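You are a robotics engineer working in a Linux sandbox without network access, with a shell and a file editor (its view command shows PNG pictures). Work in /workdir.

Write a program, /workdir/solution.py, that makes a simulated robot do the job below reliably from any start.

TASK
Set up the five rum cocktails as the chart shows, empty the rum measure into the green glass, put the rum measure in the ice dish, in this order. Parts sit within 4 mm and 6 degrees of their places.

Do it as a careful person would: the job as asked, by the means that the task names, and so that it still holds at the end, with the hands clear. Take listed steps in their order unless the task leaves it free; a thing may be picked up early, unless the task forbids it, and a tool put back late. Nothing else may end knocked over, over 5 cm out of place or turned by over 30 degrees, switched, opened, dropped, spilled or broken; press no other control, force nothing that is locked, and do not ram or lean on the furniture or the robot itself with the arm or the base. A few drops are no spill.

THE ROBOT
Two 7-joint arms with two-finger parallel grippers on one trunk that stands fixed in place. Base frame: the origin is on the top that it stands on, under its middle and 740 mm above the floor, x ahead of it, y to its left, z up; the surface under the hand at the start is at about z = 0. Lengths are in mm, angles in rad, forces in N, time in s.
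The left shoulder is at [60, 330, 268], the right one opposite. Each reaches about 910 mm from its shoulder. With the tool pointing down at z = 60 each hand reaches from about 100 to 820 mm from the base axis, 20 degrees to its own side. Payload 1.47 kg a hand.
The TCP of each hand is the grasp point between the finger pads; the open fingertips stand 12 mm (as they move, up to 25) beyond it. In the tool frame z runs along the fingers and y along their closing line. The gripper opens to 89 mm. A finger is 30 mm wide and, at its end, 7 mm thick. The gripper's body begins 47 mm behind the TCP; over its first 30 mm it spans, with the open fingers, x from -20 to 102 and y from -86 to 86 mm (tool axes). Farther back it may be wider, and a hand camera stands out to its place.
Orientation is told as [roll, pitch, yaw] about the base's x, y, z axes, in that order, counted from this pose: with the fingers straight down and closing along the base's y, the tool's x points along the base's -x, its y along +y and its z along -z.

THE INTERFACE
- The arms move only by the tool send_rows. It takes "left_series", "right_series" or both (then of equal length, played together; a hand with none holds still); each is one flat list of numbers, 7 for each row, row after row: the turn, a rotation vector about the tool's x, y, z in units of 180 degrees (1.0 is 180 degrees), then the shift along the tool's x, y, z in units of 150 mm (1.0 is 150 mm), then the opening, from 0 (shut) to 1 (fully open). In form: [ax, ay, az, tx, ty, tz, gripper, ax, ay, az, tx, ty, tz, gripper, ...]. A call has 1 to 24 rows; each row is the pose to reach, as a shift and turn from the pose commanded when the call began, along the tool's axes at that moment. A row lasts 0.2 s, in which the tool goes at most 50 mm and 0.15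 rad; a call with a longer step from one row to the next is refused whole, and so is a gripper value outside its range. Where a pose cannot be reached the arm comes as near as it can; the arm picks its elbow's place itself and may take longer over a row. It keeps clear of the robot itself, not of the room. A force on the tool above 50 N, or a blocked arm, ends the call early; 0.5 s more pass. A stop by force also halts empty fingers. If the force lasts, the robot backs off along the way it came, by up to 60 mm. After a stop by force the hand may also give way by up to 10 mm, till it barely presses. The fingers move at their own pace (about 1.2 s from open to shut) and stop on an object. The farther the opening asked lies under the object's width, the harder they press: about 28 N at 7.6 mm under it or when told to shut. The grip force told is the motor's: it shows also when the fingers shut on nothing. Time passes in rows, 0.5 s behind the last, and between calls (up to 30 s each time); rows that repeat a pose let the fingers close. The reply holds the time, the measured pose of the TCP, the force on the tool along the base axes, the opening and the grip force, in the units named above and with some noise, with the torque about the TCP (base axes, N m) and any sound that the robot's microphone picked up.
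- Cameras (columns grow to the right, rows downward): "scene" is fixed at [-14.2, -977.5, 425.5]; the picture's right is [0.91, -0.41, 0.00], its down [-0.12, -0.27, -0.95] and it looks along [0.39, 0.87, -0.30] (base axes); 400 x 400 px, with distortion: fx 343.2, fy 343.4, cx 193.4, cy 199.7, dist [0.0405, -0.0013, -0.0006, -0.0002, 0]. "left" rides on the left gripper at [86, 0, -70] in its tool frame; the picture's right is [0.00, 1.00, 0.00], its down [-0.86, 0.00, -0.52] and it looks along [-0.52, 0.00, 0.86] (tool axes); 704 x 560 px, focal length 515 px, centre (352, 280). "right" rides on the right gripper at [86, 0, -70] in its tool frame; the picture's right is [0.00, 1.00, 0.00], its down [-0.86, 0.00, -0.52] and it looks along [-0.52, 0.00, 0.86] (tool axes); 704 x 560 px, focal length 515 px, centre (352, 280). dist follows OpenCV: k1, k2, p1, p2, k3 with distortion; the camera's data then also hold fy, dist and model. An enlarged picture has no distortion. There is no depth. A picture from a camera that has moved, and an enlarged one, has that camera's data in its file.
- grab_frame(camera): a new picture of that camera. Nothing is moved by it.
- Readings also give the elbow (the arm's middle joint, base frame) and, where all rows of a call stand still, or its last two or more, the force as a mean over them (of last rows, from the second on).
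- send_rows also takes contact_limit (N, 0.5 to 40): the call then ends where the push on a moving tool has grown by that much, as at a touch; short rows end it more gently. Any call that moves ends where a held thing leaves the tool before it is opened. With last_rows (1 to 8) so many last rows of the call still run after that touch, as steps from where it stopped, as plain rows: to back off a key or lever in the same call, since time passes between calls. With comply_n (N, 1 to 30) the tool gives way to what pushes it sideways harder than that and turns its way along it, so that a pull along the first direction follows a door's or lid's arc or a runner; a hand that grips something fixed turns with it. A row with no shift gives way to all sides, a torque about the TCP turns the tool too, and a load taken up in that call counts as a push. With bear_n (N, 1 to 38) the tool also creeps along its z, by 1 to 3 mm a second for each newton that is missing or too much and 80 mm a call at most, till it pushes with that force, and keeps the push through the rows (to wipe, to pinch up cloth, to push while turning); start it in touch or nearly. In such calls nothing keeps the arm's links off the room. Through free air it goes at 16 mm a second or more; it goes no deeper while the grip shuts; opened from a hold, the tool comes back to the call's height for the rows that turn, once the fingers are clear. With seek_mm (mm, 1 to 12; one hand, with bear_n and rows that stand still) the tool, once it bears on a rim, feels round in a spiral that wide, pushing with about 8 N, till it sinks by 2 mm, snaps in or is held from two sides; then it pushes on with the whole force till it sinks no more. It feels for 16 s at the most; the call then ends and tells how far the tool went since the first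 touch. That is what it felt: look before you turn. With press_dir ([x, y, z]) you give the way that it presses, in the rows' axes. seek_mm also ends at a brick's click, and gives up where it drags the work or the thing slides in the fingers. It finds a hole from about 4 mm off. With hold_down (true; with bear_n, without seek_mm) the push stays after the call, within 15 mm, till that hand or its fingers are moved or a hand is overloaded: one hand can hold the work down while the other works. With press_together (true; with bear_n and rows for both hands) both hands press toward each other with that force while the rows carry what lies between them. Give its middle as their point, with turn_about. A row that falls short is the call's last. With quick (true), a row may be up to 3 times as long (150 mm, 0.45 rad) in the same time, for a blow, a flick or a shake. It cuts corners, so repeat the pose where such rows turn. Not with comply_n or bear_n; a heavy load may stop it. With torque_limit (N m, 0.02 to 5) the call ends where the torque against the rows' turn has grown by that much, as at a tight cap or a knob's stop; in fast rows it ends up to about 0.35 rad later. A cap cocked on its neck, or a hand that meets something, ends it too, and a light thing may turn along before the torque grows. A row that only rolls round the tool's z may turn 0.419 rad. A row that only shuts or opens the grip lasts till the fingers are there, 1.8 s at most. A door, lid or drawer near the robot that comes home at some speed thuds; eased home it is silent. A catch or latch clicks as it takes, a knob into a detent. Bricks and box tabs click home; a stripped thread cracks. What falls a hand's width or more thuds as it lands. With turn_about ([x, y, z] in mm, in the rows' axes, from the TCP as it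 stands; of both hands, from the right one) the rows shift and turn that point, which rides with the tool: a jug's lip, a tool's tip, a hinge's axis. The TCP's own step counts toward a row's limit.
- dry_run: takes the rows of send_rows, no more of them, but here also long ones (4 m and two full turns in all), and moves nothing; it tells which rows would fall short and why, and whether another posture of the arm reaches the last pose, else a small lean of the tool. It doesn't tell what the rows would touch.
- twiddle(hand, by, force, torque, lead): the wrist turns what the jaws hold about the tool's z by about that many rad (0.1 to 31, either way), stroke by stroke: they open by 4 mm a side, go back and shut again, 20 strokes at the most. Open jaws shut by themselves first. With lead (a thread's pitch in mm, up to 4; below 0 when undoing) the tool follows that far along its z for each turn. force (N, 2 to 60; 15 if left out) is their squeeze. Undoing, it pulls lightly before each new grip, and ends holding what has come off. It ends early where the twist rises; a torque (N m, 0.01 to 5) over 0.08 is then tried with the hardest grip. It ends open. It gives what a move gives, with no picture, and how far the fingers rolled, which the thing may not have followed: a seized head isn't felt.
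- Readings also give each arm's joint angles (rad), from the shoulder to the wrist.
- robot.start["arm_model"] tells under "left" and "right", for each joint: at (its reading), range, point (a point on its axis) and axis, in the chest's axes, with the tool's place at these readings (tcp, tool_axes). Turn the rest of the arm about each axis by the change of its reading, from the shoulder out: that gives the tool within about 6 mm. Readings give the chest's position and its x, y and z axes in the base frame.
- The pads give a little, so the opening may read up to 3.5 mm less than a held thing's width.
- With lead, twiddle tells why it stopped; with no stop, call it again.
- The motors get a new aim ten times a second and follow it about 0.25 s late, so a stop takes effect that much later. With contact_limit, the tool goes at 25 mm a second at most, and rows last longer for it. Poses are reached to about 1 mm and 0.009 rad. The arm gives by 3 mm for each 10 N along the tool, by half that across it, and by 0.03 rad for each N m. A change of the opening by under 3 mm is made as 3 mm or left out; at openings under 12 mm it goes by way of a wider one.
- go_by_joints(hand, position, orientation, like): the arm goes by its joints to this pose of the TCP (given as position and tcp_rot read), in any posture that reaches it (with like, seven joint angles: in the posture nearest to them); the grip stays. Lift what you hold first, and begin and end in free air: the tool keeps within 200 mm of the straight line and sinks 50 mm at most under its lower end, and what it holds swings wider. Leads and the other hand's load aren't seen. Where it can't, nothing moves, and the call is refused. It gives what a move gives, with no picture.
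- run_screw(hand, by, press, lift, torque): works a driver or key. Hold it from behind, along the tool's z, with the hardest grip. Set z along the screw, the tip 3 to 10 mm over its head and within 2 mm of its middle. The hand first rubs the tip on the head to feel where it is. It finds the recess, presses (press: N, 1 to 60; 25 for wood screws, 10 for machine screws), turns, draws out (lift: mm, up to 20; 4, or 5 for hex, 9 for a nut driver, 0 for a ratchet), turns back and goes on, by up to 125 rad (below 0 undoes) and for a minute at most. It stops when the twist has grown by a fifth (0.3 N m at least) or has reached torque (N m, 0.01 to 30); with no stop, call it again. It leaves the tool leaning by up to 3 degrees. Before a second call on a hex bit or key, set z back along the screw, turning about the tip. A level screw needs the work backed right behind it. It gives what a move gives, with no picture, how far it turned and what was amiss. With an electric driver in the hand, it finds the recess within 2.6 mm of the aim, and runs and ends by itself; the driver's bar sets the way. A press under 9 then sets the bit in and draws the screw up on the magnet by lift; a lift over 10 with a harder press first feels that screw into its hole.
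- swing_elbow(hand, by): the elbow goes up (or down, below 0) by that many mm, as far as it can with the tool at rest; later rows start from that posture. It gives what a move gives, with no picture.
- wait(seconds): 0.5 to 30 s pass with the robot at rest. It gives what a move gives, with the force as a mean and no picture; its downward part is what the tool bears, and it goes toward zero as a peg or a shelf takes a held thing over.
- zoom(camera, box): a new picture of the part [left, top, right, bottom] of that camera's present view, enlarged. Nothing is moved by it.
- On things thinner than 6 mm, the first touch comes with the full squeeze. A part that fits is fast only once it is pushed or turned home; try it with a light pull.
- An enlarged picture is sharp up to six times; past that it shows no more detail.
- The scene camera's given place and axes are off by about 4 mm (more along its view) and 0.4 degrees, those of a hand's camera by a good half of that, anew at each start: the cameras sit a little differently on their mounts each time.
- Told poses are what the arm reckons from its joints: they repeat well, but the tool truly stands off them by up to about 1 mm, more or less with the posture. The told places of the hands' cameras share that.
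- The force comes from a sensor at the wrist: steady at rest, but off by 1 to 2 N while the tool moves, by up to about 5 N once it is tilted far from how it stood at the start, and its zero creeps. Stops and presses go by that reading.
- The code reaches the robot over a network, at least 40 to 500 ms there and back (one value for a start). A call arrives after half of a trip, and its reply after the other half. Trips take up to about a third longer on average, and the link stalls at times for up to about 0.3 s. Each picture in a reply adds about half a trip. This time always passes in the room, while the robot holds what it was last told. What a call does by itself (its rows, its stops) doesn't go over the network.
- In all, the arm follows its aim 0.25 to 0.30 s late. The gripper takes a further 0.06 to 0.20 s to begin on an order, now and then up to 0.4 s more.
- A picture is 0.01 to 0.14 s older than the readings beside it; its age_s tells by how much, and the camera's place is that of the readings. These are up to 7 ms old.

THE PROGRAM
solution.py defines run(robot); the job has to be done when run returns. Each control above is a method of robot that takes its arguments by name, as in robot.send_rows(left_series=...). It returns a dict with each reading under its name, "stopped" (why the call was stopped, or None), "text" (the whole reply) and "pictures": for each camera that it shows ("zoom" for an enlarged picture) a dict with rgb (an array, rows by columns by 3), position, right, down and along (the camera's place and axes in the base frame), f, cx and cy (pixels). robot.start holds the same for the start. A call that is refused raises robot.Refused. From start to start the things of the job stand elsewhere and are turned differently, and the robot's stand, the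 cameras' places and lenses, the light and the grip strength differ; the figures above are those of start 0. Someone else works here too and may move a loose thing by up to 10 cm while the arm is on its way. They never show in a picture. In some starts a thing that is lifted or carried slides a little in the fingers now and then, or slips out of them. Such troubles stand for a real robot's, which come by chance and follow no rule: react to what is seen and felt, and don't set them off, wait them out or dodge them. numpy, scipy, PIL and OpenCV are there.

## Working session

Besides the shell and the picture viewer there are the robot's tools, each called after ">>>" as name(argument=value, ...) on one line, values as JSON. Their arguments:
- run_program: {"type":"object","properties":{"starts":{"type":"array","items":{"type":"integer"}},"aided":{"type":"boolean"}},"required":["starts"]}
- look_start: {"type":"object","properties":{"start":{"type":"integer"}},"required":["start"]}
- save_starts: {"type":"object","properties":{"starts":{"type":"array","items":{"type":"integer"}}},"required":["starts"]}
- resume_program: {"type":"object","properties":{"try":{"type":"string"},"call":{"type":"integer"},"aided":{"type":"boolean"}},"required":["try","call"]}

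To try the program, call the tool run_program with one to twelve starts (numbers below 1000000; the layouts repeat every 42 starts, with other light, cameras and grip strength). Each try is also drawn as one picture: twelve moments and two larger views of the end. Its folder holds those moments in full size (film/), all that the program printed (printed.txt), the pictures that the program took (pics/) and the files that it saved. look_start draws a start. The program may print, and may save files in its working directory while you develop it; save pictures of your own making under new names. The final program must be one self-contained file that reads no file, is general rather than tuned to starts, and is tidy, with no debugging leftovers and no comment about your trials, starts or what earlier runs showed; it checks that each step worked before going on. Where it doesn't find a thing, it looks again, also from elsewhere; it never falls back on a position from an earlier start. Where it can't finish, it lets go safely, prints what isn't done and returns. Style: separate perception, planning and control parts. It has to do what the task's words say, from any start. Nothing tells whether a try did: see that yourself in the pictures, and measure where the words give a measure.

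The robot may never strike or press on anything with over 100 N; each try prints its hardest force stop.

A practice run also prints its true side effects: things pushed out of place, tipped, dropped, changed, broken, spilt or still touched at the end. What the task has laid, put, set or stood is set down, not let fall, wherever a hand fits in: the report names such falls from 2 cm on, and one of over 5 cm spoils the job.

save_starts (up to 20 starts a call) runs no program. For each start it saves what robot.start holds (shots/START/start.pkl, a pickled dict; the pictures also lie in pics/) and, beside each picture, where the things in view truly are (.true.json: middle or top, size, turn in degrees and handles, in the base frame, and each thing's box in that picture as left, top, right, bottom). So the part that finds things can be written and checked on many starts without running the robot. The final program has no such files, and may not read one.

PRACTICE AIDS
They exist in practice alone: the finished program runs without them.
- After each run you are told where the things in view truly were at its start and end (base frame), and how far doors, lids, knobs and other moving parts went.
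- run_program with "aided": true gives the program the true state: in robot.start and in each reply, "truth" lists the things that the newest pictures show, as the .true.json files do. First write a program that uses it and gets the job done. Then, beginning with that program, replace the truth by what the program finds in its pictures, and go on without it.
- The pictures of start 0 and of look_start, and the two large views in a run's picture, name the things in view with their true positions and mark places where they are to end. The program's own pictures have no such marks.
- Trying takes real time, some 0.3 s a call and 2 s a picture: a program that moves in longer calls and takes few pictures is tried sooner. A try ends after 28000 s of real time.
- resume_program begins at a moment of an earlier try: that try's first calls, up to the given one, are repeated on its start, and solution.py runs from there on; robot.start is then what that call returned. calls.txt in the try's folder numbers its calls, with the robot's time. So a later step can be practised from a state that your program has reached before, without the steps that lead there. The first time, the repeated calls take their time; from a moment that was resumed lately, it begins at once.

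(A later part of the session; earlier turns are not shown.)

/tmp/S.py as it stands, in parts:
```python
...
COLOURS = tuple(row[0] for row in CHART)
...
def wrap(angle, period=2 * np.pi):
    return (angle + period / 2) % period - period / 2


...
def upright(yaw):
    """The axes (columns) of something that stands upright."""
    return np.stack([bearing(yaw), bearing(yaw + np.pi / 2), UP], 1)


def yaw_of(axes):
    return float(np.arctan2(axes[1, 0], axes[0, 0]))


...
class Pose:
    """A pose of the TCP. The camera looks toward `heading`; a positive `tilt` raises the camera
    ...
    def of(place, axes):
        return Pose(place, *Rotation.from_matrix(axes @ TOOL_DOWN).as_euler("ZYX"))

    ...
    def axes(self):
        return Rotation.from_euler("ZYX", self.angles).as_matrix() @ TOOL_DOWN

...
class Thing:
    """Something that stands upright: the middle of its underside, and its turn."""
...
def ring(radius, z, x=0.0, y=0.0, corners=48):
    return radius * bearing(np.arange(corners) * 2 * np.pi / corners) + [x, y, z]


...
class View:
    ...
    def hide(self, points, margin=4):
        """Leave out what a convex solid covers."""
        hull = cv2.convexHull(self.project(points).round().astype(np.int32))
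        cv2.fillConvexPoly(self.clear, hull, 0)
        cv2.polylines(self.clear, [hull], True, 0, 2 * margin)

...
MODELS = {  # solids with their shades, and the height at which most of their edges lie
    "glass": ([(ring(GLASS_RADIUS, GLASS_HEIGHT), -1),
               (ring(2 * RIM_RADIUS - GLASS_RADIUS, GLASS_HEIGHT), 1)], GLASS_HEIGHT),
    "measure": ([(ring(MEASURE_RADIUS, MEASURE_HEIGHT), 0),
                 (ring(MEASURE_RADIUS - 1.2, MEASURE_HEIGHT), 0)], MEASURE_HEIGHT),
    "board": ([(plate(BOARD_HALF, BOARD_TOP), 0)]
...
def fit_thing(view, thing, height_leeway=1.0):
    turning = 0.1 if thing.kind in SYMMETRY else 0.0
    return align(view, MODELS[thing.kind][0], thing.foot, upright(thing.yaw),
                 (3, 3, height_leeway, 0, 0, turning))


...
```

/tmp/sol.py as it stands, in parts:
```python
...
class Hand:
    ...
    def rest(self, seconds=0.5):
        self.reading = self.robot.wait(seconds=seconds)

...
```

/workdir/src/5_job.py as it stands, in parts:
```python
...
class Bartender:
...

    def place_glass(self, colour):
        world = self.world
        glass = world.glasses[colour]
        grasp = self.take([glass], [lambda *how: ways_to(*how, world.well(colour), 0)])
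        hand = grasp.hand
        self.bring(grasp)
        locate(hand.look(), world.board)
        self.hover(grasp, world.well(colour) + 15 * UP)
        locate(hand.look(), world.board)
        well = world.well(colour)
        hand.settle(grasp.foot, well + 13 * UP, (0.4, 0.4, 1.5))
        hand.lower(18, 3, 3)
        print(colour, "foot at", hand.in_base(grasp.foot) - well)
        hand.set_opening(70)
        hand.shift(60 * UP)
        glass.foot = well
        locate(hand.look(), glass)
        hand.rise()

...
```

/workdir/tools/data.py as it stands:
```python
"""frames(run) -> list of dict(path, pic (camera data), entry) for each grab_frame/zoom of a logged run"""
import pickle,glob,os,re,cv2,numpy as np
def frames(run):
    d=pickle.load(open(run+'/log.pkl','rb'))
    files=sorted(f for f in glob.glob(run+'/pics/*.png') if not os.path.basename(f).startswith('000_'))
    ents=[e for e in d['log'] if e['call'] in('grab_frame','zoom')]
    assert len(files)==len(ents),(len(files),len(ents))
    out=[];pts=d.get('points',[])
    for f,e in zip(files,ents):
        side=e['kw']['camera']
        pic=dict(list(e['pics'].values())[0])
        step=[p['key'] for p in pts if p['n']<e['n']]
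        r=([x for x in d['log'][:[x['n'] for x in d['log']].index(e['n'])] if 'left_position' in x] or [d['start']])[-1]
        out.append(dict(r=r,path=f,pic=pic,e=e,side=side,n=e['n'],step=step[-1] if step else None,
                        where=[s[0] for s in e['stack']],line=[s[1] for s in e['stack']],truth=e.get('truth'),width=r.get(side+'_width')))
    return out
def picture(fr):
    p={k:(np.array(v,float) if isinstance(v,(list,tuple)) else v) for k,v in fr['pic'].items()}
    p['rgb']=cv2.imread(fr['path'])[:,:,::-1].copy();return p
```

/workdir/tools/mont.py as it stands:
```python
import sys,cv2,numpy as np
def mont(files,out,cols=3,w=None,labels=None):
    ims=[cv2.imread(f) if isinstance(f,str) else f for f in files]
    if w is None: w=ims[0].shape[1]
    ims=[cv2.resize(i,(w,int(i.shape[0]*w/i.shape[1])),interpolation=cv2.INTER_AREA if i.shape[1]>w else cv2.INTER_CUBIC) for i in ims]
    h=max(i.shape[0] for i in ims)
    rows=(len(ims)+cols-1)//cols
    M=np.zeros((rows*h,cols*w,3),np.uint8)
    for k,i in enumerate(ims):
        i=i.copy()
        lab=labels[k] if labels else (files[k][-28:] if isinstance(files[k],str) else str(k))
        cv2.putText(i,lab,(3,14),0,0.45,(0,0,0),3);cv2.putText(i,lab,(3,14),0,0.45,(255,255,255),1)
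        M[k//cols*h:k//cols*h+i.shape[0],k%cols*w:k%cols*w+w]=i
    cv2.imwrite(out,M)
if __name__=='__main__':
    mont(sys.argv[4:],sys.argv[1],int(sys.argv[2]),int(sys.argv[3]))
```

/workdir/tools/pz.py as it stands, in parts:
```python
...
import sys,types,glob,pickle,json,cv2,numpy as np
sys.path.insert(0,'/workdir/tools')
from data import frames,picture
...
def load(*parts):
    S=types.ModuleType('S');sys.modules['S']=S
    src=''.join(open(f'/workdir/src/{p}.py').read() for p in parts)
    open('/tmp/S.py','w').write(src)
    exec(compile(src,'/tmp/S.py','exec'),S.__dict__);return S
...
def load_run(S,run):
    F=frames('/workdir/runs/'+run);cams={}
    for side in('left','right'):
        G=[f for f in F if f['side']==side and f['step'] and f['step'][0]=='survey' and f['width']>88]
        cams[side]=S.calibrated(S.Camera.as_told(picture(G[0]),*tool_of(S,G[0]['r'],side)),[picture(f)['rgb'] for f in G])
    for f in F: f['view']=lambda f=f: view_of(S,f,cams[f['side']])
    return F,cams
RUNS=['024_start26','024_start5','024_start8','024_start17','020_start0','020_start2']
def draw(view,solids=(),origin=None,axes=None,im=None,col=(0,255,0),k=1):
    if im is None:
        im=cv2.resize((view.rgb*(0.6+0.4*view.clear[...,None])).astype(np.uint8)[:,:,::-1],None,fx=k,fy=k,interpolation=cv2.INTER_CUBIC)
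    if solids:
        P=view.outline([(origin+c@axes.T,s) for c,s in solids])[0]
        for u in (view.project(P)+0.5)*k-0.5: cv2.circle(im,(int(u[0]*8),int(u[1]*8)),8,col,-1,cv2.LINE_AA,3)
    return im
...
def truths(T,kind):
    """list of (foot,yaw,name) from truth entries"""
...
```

View /workdir/runs/024_start5/film.png

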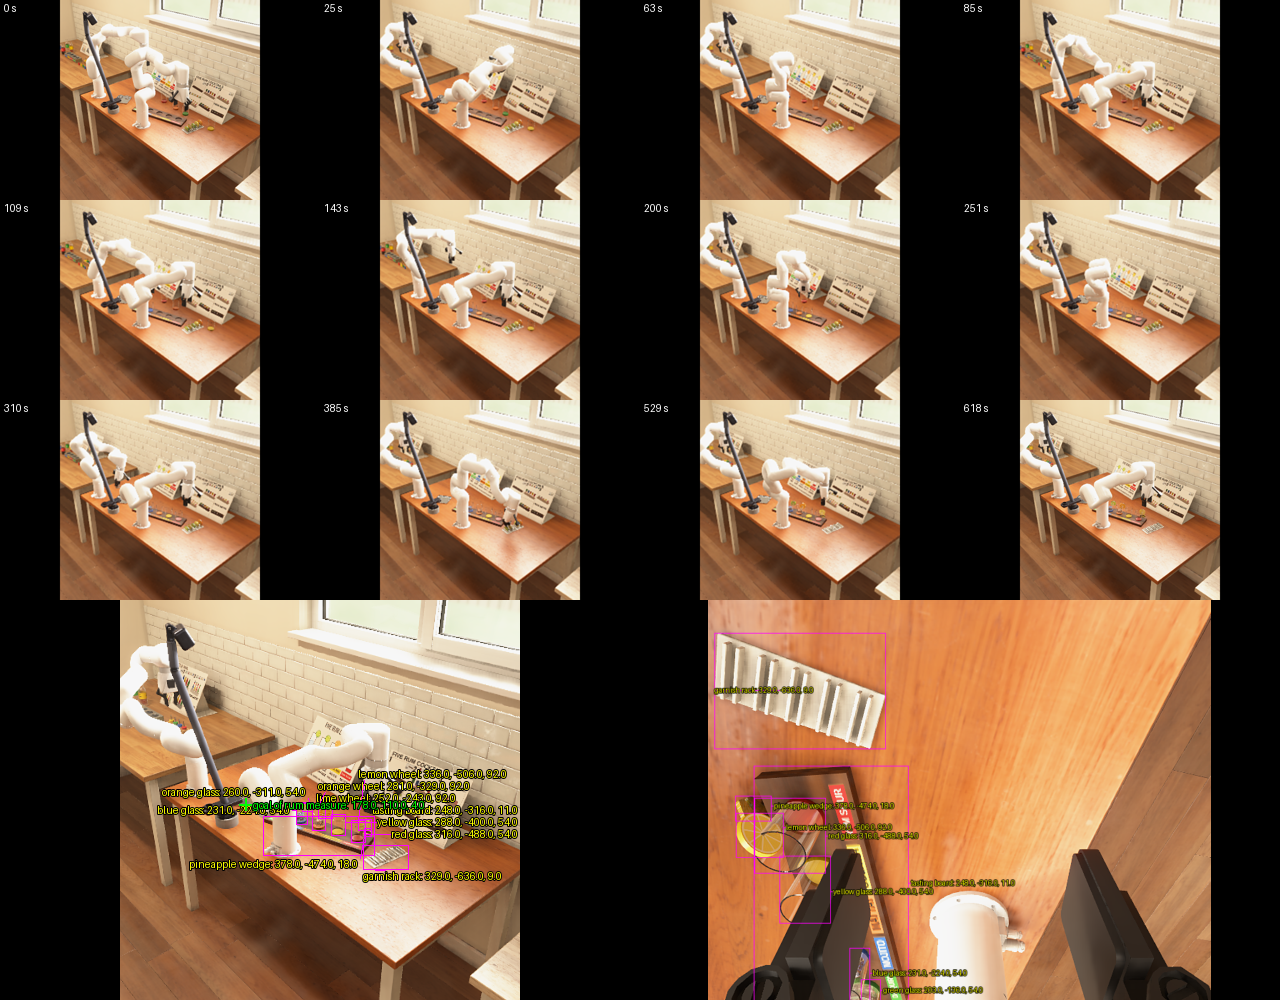

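```bash
cd /workdir && cat > /tmp/t9.py <<'EOF'
import sys;sys.path.insert(0,'/workdir/tools')
from pz import *
S=load('1_facts','2a_core','2b_find')
ims=[]
for run in RUNS:
    F,cams=load_run(S,run)
    for col in S.COLOURS:
        G=[f for f in F if f['step']==('place_glass',(col,))]
        take=[f for f in G if 'take' in f['where']];rest=[f for f in G if 'take' not in f['where']]
        if len(rest)<2: continue
        out=[]
        for f in rest[:2]:
            v=f['view']()
            b=truths(f['truth'],'board')[0];g=[t for t in truths(f['truth'],'glass') if t[2].startswith(col)][0]
            for t in truths(f['truth'],'glass'):
                v.hide(np.vstack([S.ring(30,82),S.ring(26.5,0)])+t[0])
            board=S.Thing('board',b[0]*[1,1,0]+[1.5,-1,0],b[1]+0.004)
            fit=S.fit_thing(v,board)
            k=S.COLOURS.index(col)-2
            w=fit.origin+fit.axes@[92*k,12,0];wt=b[0]+S.upright(b[1])@[92*k,12,0]
            h=S.Pose.of(v.tcp,v.tool)
            out.append(f"{S.upright(h.heading).T@(w-wt)} yaw {np.degrees(S.wrap(S.yaw_of(fit.axes)-b[1])):5.2f} s {fit.support:.2f} v {fit.visible:.2f}")
            if run in RUNS[:2] and col in('green','orange','red'): ims.append(draw(v,S.MODELS['board'][0],fit.origin,fit.axes))
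        print(run[4:],col[:3],f"{h.tilt:5.2f}",' | '.join(out))
cv2.imwrite('/tmp/o.png',np.vstack([np.hstack([cv2.resize(i,None,fx=.55,fy=.55,interpolation=cv2.INTER_AREA) for i in ims[k:k+4]]) for k in(0,4,8)]))
EOF
python3 /tmp/t9.py; python3 - <<'EOF'
import pickle
d=pickle.load(open('/workdir/runs/024_start5/log.pkl','rb'))
e=[e for e in d['log'] if e['call']=='grab_frame'][12]
for t in e['truth'][:4]: print(t)
print([k for k in e])
EOF
```

```text
start26 gre  0.01 [ 1.   -1.39  0.02] yaw  0.26 s 0.81 v 0.36 | [ 1.14 -0.89 -0.  ] yaw  0.12 s 0.75 v 0.20
start26 blu -0.00 [0.57 0.83 0.6 ] yaw  0.41 s 0.79 v 0.30 | [-1.11 -1.04  1.74] yaw -0.34 s 0.41 v 0.14
start26 ora  0.00 [0.26 0.46 0.46] yaw  0.55 s 0.76 v 0.34 | [-0.66 -0.74  1.62] yaw  0.14 s 0.51 v 0.18
start26 yel  0.00 [-0.19  0.05  0.66] yaw  0.56 s 0.72 v 0.39 | [-0.89 -1.06  1.64] yaw  0.23 s 0.53 v 0.24
start26 red  0.00 [-0.67 -0.28  0.72] yaw  0.56 s 0.81 v 0.32 | [-0.89 -0.54  0.56] yaw  0.51 s 0.79 v 0.22
start5 gre -0.30 [-1.4   0.49 -0.3 ] yaw -0.50 s 0.68 v 0.68 | [-1.13  1.17 -0.34] yaw -0.56 s 0.52 v 0.35
start5 blu  0.01 [ 0.07 -0.93  1.  ] yaw -0.42 s 0.78 v 0.17 | [-0.4  -0.95  0.84] yaw -0.28 s 0.65 v 0.12
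start5 ora  0.30 [ 0.39 -1.21  1.  ] yaw -0.38 s 0.80 v 0.42 | [-0.28 -1.28  0.85] yaw -0.44 s 0.69 v 0.26
start5 yel -0.30 [-0.93  0.08  0.64] yaw -0.58 s 0.86 v 0.31 | [-0.68  0.58  0.58] yaw -0.56 s 0.68 v 0.21
start5 red -0.00 [-0.35  0.56  0.69] yaw -0.56 s 0.77 v 0.31 | [-1.31 -0.03 -0.13] yaw -0.01 s 0.27 v 0.22
start8 gre -0.00 [-0.71 -0.42  0.75] yaw  0.16 s 0.76 v 0.36 | [-0.45  0.14  0.48] yaw  0.08 s 0.69 v 0.28
start8 blu  0.00 [-0.36  0.41  0.49] yaw -0.08 s 0.76 v 0.28 | [-0.45 -0.41  0.77] yaw  0.08 s 0.62 v 0.13
start8 ora -0.00 [-0.3  -0.22  0.62] yaw  0.16 s 0.79 v 0.21 | [-0.72  0.07  0.48] yaw -0.02 s 0.64 v 0.10
start8 yel  0.60 [0.93 0.22 0.37] yaw  0.13 s 0.79 v 0.43 | [ 0.82  0.22 -0.25] yaw  0.13 s 0.79 v 0.30
start8 red  0.00 [-0.35  0.28  0.54] yaw  0.07 s 0.84 v 0.28 | [-1.27 -2.31  0.31] yaw  0.09 s 0.36 v 0.22
start17 gre  0.00 [ 0.79 -2.17 -0.45] yaw  0.45 s 0.89 v 0.31 | [-0.02 -0.08  0.35] yaw  0.47 s 0.38 v 0.23
start17 blu -0.00 [-0.1  -1.66  0.48] yaw  0.49 s 0.86 v 0.26 | [ 0.88  1.95 -0.23] yaw  0.08 s 0.18 v 0.10
start17 ora  0.00 [-0.05 -0.95  0.59] yaw  0.47 s 0.84 v 0.26 | [0.96 0.12 0.16] yaw  0.47 s 0.66 v 0.08
start17 yel  0.00 [-0.1  -0.05  0.47] yaw  0.41 s 0.86 v 0.18 | [0.36 0.52 0.38] yaw  0.45 s 0.69 v 0.07
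start17 red  0.85 [ 0.99  0.85 -0.08] yaw  0.46 s 0.86 v 0.31 | [ 0.21 -1.61  0.16] yaw -1.19 s 0.24 v 0.20
start0 gre  0.01 [-0.06  0.2   0.34] yaw  0.19 s 0.83 v 0.53 | [-0.85 -0.39  0.09] yaw  0.18 s 0.73 v 0.35
start0 blu  0.00 [-0.39  0.09  0.68] yaw  0.20 s 0.79 v 0.42 | [-0.07 -0.31 -0.76] yaw  0.22 s 0.71 v 0.24
start0 ora  0.00 [0.18 0.45 0.37] yaw  0.16 s 0.76 v 0.38 | [-0.79  0.59  0.06] yaw  0.19 s 0.64 v 0.19
start0 yel -0.00 [ 0.44 -0.14 -0.29] yaw  0.65 s 0.78 v 0.32 | [ 0.58 -0.29 -0.21] yaw  0.53 s 0.74 v 0.26
start0 red  0.00 [ 0.3  -0.64  0.28] yaw  0.51 s 0.75 v 0.34 | [ 0.51 -0.58  0.06] yaw  0.52 s 0.78 v 0.22
start2 gre  0.00 [-0.55  0.03 -0.14] yaw -0.34 s 0.74 v 0.49 | [-0.5   0.83 -0.3 ] yaw -0.36 s 0.67 v 0.19
start2 blu  0.00 [-0.31  0.26  0.58] yaw -0.35 s 0.85 v 0.28 | [-0.27  0.64  0.38] yaw -0.34 s 0.73 v 0.13
start2 ora  0.00 [-0.11 -0.17  0.88] yaw -0.25 s 0.71 v 0.29 | [-0.25  0.25  0.8 ] yaw -0.27 s 0.71 v 0.12
start2 yel -0.00 [-0.24 -0.86  1.37] yaw -0.25 s 0.74 v 0.20 | [-0.14  1.58 -1.12] yaw -0.40 s 0.26 v 0.10
start2 red  0.00 [-0.38  0.88  0.58] yaw -0.26 s 0.84 v 0.29 | [-2.29 -2.25 -1.09] yaw -0.26 s 0.33 v 0.23
{'name': 'tasting board', 'centre': [248.0, -316.0, 11.0], 'size': [480.0, 112.0, 22.0], 'yaw': -72.0, 'tilt': 0, 'foot_top_z': [0.0, 22.0]}
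{'name': 'green glass', 'centre': [202.0, -138.0, 69.0], 'size': [58.0, 58.0, 82.0], 'yaw': 90.0, 'tilt': 1, 'foot_top_z': [28.0, 111.0]}
{'name': 'ice block', 'centre': [187.0, 152.0, 20.0], 'size': [31.0, 31.0, 31.0], 'yaw': -157.0, 'tilt': 0, 'foot_top_z': [4.0, 35.0]}
{'name': 'lime wheel', 'centre': [329.0, -636.0, 27.0], 'size': [44.0, 7.0, 43.0], 'yaw': -98.0, 'tilt': 0, 'foot_top_z': [5.0, 48.0]}
['stopped', 'taken', 'truth', 'call', 'kw', 'n', 'stack', 'pics']
```

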